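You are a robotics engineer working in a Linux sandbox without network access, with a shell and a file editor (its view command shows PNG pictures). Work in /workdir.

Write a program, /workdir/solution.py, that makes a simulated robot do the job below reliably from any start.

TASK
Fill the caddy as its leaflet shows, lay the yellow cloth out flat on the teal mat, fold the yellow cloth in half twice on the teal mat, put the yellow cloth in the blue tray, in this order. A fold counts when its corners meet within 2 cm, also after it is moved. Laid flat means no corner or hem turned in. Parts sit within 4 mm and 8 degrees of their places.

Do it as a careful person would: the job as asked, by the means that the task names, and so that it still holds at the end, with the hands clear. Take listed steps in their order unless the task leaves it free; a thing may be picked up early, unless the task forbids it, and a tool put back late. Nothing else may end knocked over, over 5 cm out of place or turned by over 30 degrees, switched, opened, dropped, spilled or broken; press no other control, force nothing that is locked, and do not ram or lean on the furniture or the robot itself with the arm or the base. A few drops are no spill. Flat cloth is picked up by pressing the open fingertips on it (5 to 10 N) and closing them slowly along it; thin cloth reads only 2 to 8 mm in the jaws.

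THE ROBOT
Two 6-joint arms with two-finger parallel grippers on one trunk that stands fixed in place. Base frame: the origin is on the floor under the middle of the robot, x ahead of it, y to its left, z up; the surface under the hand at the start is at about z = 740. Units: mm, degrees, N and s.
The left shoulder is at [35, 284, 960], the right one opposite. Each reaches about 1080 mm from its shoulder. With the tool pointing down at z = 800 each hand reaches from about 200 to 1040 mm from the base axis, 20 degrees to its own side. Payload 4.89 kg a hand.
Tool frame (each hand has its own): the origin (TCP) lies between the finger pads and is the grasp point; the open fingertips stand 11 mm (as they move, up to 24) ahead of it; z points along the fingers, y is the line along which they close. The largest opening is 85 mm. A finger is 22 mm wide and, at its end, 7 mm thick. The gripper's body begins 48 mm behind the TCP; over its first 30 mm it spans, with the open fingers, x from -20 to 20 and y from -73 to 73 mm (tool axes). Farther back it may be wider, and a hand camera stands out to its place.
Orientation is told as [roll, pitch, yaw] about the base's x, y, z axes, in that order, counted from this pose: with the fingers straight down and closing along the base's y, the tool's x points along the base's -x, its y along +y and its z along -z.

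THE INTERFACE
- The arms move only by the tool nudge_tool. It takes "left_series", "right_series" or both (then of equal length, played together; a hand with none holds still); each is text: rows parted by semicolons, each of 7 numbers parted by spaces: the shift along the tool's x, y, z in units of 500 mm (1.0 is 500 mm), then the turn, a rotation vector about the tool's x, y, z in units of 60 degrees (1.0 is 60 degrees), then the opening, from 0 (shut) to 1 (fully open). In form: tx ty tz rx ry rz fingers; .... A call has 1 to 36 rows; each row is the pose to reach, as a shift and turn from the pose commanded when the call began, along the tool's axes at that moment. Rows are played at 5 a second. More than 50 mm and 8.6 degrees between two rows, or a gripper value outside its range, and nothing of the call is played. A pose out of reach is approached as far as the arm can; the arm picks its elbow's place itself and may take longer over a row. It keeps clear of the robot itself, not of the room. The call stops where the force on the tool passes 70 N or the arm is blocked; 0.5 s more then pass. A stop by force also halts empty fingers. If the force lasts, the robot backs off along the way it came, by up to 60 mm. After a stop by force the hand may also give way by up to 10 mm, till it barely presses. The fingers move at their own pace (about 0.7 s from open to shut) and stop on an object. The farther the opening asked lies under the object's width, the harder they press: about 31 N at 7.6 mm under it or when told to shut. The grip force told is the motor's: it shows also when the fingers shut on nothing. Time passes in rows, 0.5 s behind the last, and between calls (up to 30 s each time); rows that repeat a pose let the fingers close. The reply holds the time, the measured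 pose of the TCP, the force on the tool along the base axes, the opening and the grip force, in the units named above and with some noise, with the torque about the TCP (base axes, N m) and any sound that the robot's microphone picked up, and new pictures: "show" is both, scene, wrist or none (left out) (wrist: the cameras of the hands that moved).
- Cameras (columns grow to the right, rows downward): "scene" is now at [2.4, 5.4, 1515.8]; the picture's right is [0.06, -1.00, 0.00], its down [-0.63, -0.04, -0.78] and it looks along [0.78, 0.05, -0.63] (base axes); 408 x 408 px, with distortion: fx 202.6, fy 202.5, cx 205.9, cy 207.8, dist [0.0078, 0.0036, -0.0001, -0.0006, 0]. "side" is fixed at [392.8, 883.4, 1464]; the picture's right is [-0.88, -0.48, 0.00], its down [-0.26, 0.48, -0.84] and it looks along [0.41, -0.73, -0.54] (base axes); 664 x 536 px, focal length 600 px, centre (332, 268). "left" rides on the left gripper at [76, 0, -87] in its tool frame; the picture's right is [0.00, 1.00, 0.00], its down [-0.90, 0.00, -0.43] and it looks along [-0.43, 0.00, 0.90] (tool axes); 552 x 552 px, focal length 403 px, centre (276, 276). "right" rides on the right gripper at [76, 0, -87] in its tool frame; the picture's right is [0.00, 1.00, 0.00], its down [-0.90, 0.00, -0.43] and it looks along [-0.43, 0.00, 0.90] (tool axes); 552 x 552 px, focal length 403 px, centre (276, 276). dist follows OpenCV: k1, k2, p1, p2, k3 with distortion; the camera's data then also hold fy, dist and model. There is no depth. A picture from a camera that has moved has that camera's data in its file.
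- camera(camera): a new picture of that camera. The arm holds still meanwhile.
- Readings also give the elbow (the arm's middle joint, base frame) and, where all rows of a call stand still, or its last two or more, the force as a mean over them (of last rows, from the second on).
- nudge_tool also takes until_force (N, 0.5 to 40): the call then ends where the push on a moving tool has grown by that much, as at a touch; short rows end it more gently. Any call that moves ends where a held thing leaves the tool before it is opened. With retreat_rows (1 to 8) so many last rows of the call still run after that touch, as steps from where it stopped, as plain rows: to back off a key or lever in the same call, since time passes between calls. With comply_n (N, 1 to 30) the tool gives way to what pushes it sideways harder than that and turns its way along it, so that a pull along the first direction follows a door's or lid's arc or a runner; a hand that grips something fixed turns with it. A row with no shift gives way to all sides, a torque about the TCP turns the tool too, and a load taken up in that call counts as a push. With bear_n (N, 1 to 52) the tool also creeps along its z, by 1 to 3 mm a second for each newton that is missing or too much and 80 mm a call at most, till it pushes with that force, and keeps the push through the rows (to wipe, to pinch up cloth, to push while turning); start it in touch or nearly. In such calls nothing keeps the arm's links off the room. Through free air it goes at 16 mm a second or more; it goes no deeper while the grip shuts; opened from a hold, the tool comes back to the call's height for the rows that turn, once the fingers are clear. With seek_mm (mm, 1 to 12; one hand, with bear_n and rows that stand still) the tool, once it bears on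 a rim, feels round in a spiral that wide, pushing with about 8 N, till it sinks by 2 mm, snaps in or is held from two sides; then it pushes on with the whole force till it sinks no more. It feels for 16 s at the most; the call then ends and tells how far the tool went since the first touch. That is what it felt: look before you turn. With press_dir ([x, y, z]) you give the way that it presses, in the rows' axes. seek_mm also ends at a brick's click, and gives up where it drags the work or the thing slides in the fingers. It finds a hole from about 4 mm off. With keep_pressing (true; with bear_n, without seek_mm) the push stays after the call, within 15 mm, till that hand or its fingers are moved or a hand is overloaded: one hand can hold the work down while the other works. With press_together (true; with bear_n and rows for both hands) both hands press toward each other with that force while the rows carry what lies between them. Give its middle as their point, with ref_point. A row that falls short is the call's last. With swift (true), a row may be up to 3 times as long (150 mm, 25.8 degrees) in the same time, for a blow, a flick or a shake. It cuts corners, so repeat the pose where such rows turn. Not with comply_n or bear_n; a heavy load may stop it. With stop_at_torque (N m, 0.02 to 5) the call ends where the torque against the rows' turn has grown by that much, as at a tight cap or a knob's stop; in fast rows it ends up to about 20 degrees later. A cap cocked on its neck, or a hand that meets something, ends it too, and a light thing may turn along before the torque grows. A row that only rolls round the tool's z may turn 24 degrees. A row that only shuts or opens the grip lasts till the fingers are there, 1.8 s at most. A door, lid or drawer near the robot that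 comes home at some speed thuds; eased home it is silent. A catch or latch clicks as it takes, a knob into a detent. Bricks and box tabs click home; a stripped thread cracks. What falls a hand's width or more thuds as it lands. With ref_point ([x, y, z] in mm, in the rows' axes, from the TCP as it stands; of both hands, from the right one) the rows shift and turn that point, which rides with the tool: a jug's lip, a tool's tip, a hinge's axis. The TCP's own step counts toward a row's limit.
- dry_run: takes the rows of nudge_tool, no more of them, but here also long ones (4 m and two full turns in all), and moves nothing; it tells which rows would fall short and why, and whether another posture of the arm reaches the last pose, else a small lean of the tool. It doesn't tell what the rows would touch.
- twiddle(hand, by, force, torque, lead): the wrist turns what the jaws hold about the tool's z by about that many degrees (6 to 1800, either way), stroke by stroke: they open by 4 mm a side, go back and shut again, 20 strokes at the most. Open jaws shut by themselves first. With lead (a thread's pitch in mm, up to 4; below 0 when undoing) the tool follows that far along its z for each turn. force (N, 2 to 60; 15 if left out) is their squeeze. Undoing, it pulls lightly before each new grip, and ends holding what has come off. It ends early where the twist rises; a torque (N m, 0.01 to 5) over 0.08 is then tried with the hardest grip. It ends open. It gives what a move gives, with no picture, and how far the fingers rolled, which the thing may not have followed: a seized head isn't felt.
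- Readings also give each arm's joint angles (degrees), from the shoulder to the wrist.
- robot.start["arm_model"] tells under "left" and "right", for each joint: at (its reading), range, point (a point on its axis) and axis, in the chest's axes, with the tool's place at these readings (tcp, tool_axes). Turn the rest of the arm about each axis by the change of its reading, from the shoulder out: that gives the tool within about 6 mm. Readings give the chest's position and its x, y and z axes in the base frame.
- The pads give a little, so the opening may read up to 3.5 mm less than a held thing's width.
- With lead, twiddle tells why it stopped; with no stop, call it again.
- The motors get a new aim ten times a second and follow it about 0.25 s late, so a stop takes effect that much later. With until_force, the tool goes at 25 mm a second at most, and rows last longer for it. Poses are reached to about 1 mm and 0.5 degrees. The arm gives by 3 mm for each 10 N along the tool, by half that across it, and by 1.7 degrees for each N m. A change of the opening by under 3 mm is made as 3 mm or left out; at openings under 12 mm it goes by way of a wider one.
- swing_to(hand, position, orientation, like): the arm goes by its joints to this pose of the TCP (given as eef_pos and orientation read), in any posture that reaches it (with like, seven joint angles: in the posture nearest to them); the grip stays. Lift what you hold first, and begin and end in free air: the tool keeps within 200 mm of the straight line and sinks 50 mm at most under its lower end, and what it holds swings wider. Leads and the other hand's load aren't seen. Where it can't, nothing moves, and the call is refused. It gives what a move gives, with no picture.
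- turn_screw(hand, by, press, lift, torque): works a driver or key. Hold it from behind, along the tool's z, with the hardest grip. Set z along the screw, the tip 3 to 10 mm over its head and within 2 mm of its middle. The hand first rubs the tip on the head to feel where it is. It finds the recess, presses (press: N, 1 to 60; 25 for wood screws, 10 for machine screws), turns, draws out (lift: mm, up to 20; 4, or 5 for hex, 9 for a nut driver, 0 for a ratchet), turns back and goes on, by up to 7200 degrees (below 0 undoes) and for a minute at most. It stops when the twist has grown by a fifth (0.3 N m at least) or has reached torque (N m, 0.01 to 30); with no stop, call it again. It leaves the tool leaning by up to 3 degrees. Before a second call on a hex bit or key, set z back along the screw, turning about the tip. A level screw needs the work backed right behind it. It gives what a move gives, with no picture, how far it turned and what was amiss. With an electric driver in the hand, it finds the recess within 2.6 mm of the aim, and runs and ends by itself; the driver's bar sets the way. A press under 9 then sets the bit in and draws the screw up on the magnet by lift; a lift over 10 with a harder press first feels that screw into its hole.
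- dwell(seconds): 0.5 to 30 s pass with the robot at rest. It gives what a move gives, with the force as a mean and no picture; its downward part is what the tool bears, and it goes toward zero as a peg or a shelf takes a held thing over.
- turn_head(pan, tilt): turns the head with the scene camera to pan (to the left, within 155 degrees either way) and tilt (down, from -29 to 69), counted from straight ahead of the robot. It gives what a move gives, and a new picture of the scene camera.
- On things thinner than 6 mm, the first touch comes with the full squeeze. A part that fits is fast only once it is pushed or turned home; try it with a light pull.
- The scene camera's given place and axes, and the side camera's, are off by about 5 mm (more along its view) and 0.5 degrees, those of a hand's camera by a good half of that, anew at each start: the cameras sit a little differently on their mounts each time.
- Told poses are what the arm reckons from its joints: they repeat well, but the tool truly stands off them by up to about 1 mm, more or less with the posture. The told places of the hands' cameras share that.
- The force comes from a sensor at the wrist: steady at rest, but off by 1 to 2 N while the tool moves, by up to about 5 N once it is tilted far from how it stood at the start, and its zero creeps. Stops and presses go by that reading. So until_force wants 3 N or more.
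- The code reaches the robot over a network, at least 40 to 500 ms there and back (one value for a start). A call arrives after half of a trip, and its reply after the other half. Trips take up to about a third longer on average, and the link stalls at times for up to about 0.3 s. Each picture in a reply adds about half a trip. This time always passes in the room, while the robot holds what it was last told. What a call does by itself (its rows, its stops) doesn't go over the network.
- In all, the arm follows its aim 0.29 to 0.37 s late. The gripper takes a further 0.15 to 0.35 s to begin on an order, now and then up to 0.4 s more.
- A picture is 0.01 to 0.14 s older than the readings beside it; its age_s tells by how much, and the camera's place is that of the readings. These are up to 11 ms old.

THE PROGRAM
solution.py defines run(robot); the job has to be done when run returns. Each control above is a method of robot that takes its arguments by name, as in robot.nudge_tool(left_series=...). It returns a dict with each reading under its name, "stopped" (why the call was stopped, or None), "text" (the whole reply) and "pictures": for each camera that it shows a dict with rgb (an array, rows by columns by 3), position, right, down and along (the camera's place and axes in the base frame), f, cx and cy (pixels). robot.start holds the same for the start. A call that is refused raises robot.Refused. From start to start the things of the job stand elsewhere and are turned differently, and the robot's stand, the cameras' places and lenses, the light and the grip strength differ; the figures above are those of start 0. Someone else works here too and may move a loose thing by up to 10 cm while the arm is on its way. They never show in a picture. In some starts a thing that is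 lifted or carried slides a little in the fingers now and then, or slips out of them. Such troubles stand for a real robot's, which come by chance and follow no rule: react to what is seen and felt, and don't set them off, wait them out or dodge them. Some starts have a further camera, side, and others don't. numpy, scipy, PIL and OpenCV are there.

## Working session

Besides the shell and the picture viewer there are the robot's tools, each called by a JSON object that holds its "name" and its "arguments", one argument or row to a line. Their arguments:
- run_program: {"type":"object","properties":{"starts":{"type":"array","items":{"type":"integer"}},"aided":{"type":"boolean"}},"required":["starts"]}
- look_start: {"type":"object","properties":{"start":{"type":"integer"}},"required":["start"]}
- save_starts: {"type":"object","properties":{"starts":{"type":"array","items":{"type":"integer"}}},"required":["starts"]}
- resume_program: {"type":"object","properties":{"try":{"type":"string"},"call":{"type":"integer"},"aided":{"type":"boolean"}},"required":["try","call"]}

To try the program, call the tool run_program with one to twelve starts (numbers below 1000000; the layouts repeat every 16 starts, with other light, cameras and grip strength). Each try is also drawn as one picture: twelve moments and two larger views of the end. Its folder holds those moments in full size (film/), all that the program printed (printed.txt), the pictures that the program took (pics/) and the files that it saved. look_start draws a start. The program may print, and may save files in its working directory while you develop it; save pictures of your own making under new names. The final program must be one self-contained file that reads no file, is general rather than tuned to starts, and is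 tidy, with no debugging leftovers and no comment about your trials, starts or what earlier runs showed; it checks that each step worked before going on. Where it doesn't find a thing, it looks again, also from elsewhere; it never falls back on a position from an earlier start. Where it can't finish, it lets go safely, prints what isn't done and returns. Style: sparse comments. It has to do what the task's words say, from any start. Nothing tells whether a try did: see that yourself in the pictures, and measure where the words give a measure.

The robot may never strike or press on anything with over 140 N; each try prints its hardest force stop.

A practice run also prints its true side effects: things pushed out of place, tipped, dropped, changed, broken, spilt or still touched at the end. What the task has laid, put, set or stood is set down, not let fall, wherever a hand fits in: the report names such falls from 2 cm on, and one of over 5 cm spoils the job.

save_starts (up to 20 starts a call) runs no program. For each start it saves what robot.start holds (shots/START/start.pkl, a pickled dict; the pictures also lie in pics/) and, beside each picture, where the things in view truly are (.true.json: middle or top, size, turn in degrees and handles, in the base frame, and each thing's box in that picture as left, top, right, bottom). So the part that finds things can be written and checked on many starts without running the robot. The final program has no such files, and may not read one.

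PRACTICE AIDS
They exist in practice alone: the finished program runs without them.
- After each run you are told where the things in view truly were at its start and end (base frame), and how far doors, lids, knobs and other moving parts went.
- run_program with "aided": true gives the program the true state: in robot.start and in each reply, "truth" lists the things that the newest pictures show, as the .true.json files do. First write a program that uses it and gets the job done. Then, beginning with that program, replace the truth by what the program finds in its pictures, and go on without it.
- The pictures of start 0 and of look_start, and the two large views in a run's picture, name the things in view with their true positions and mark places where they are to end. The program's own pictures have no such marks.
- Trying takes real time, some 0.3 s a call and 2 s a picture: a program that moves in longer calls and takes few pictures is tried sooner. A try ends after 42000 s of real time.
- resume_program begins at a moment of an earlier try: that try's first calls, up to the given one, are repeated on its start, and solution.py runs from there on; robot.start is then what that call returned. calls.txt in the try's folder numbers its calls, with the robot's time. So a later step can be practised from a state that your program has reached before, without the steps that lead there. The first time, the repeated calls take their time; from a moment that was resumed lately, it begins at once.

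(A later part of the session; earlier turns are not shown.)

View /tmp/sheet_115.png

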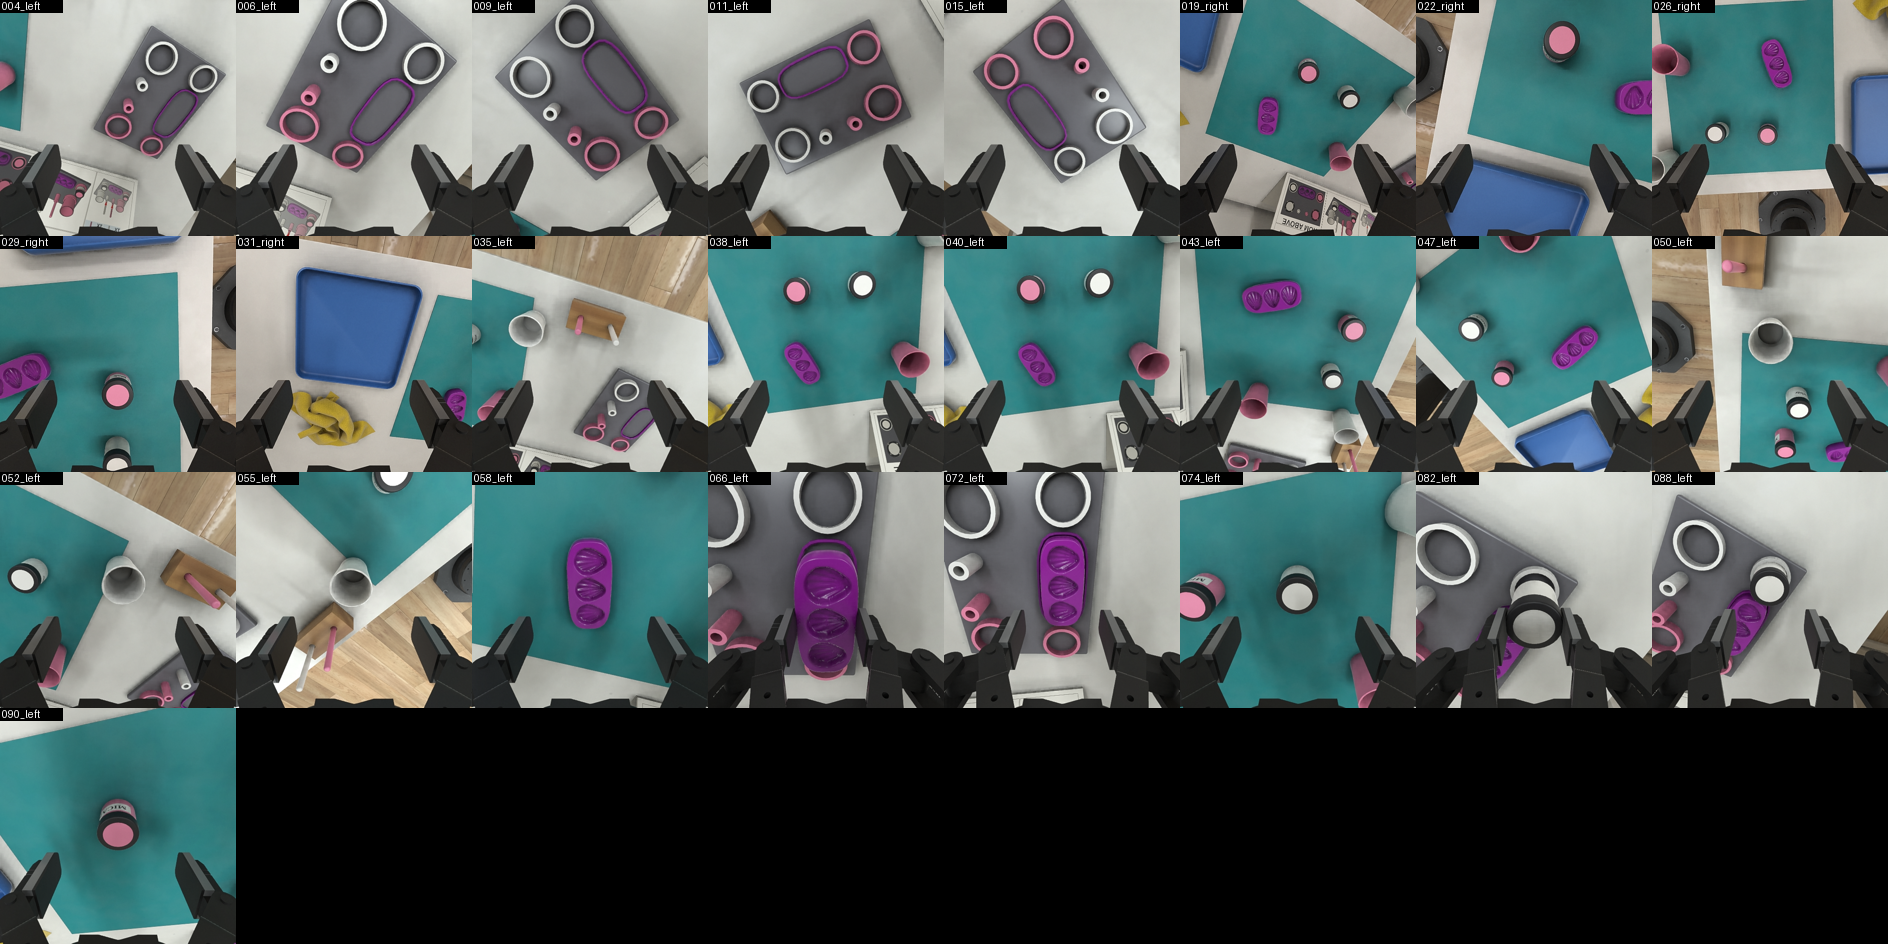

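View /tmp/cl_a.png

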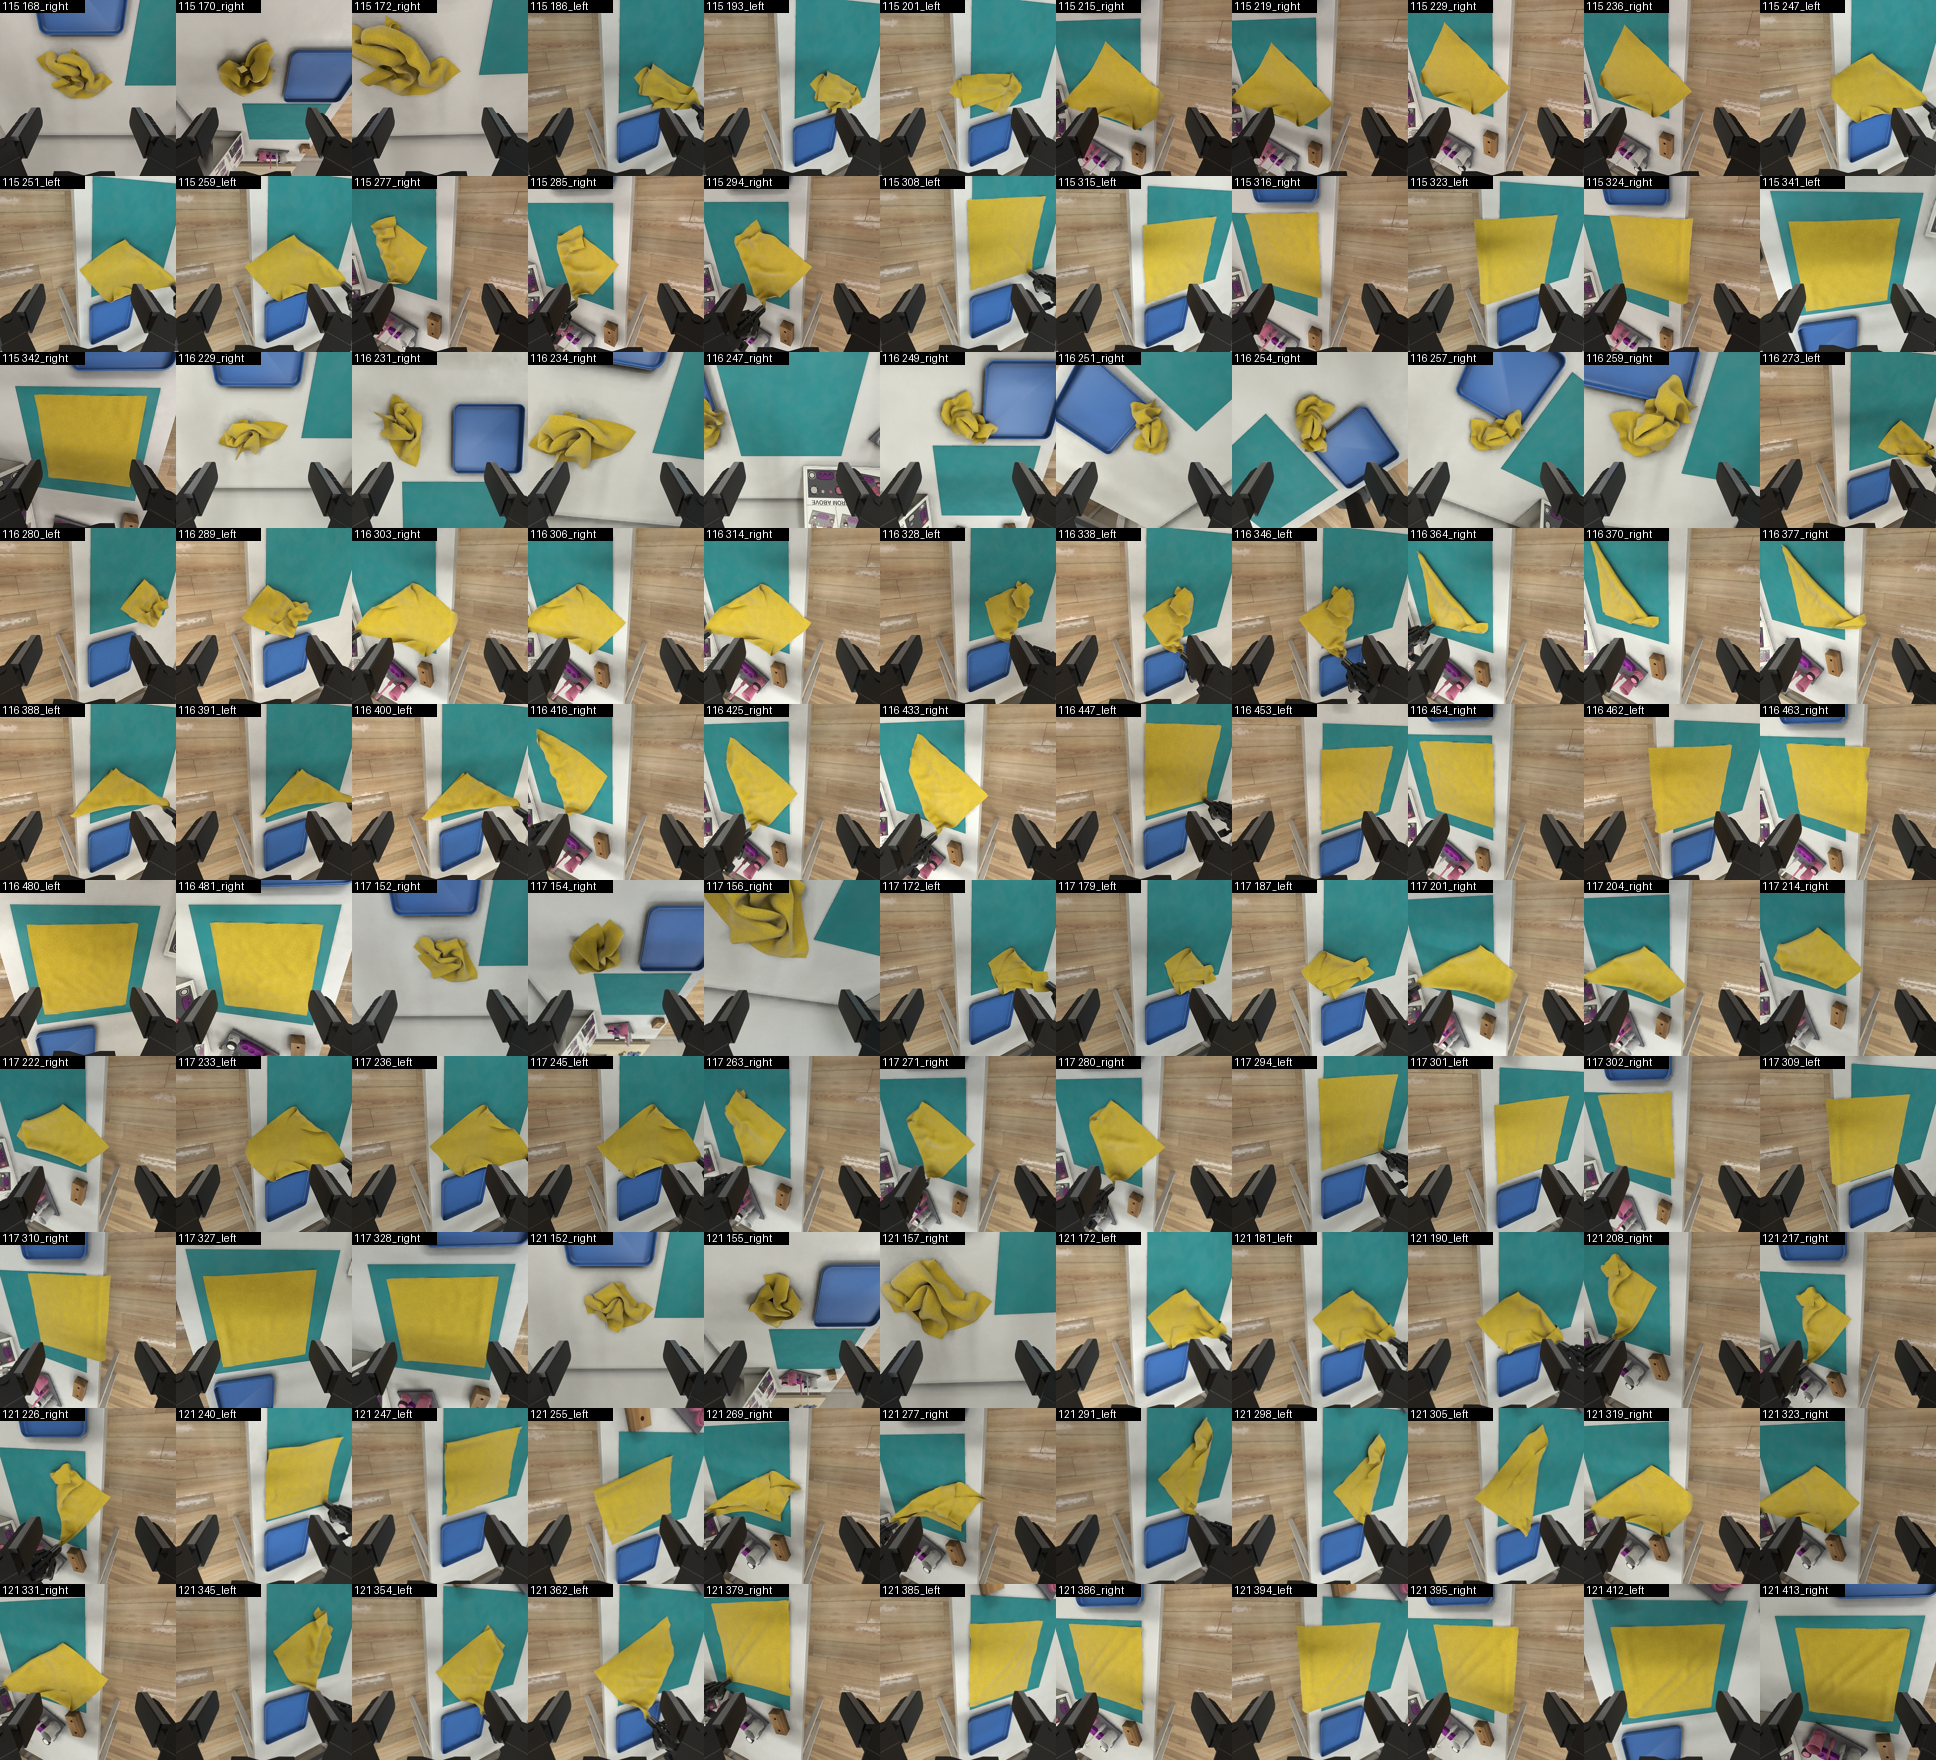

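View /tmp/cl_b.png

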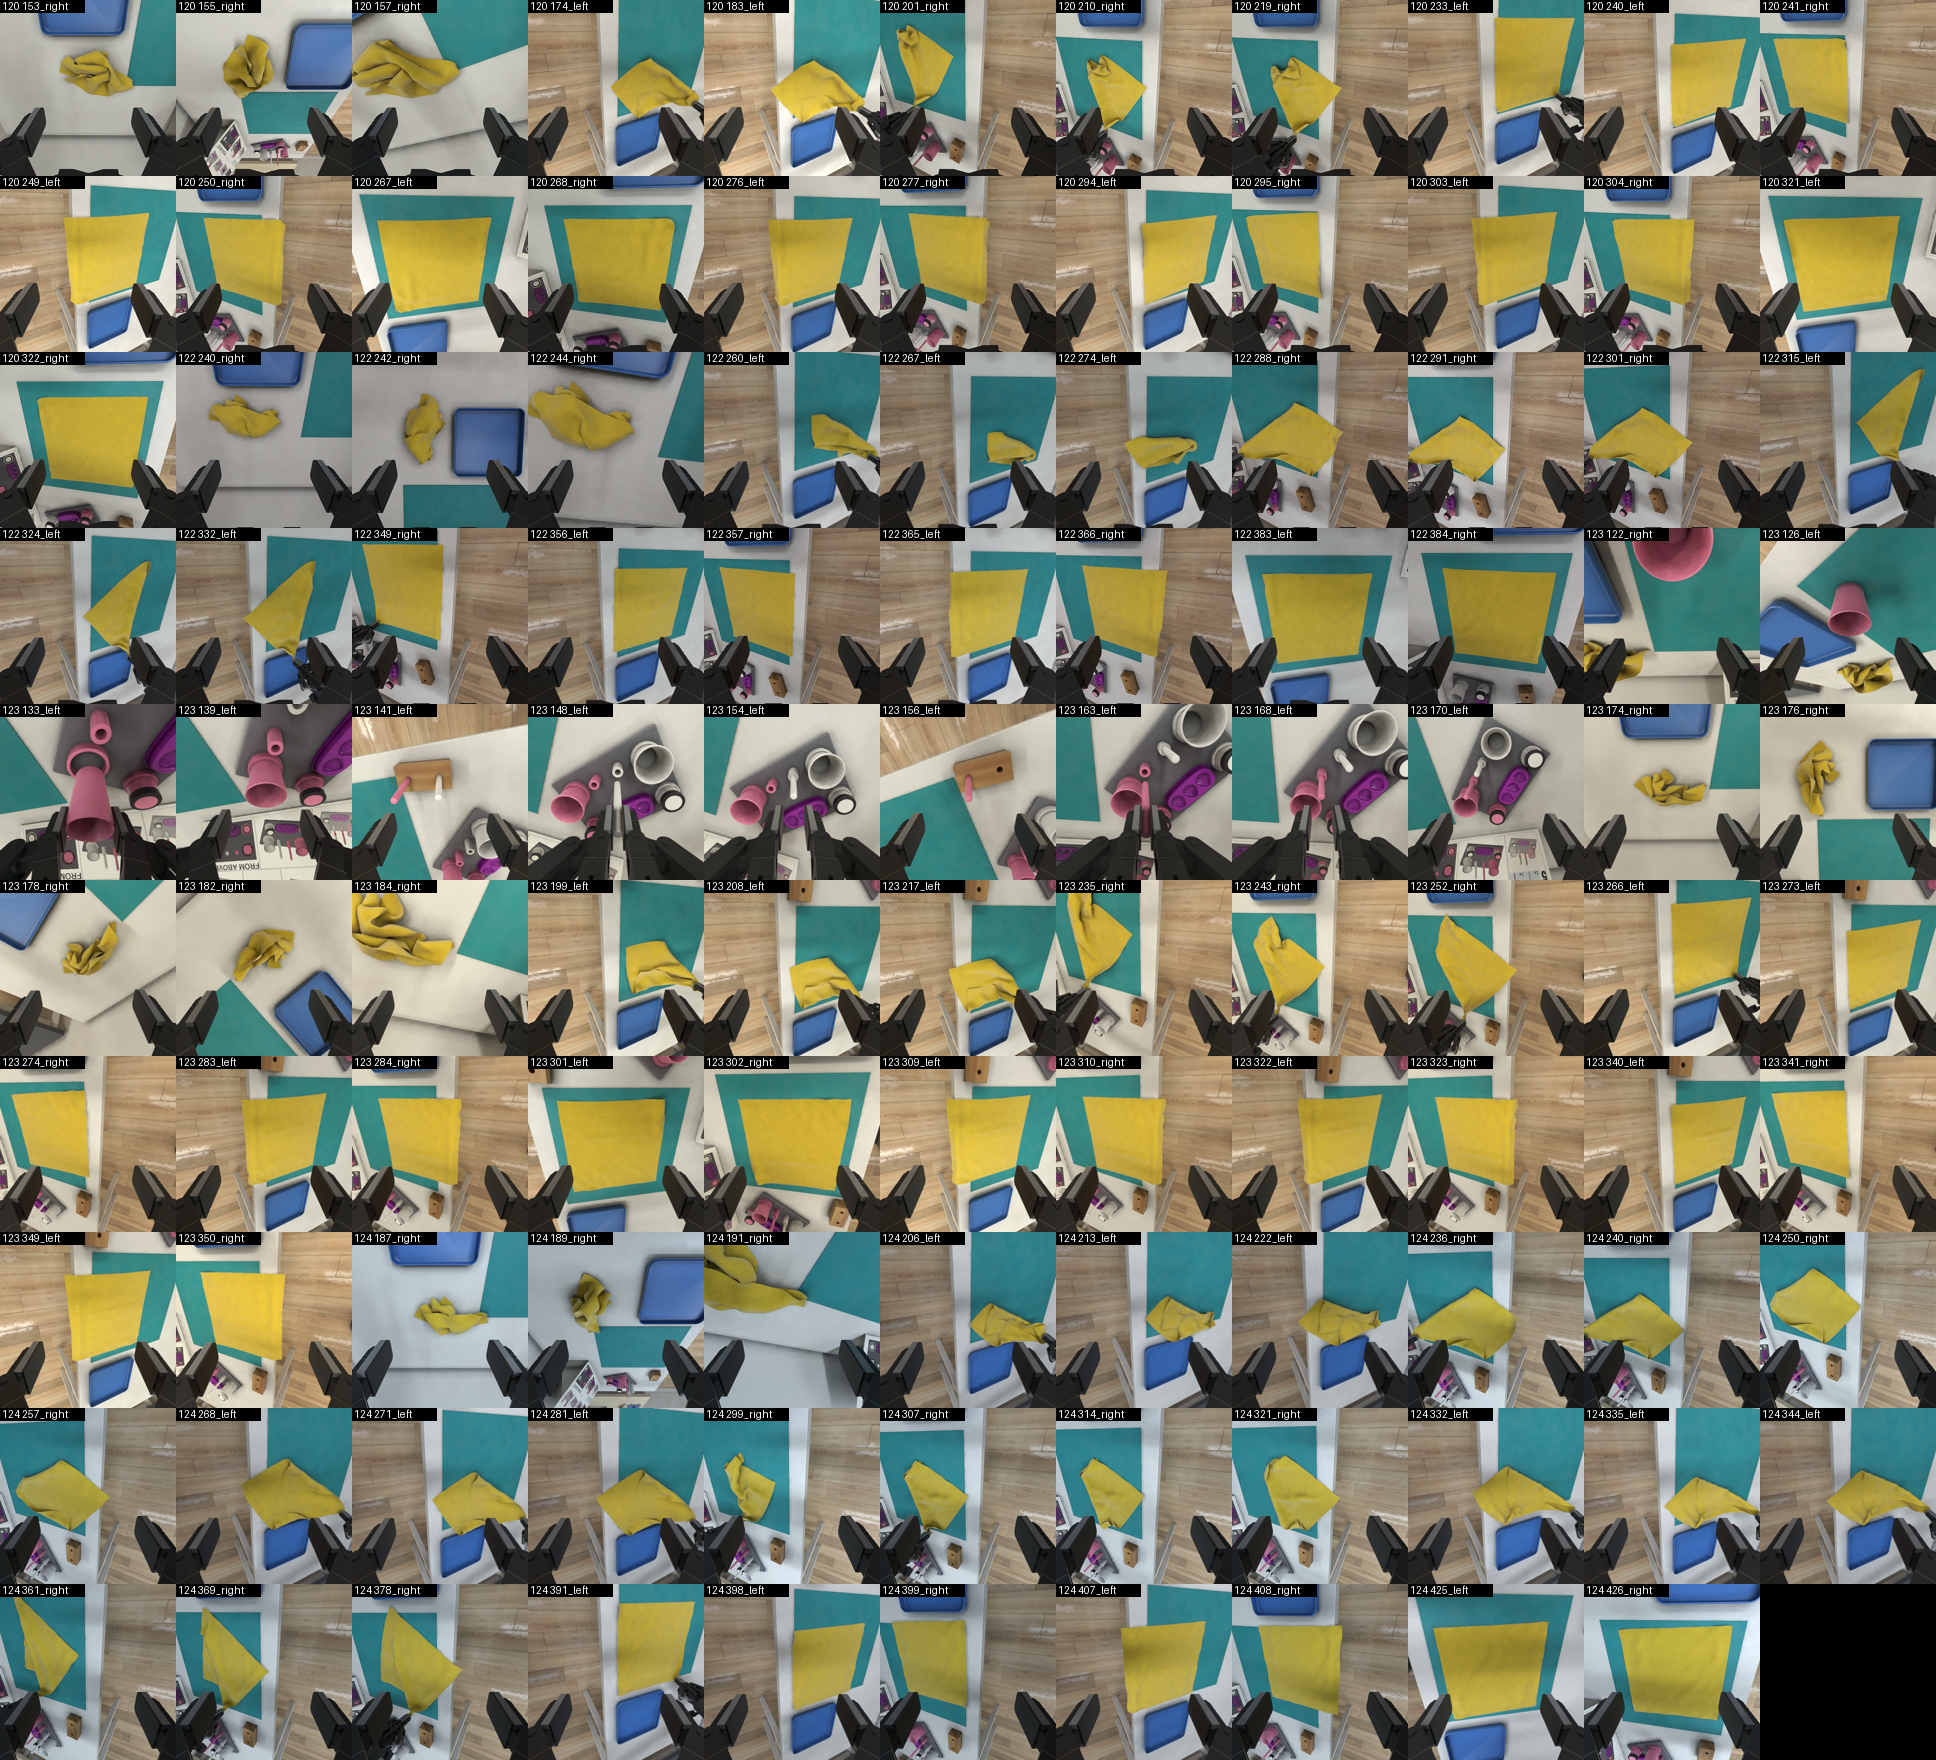

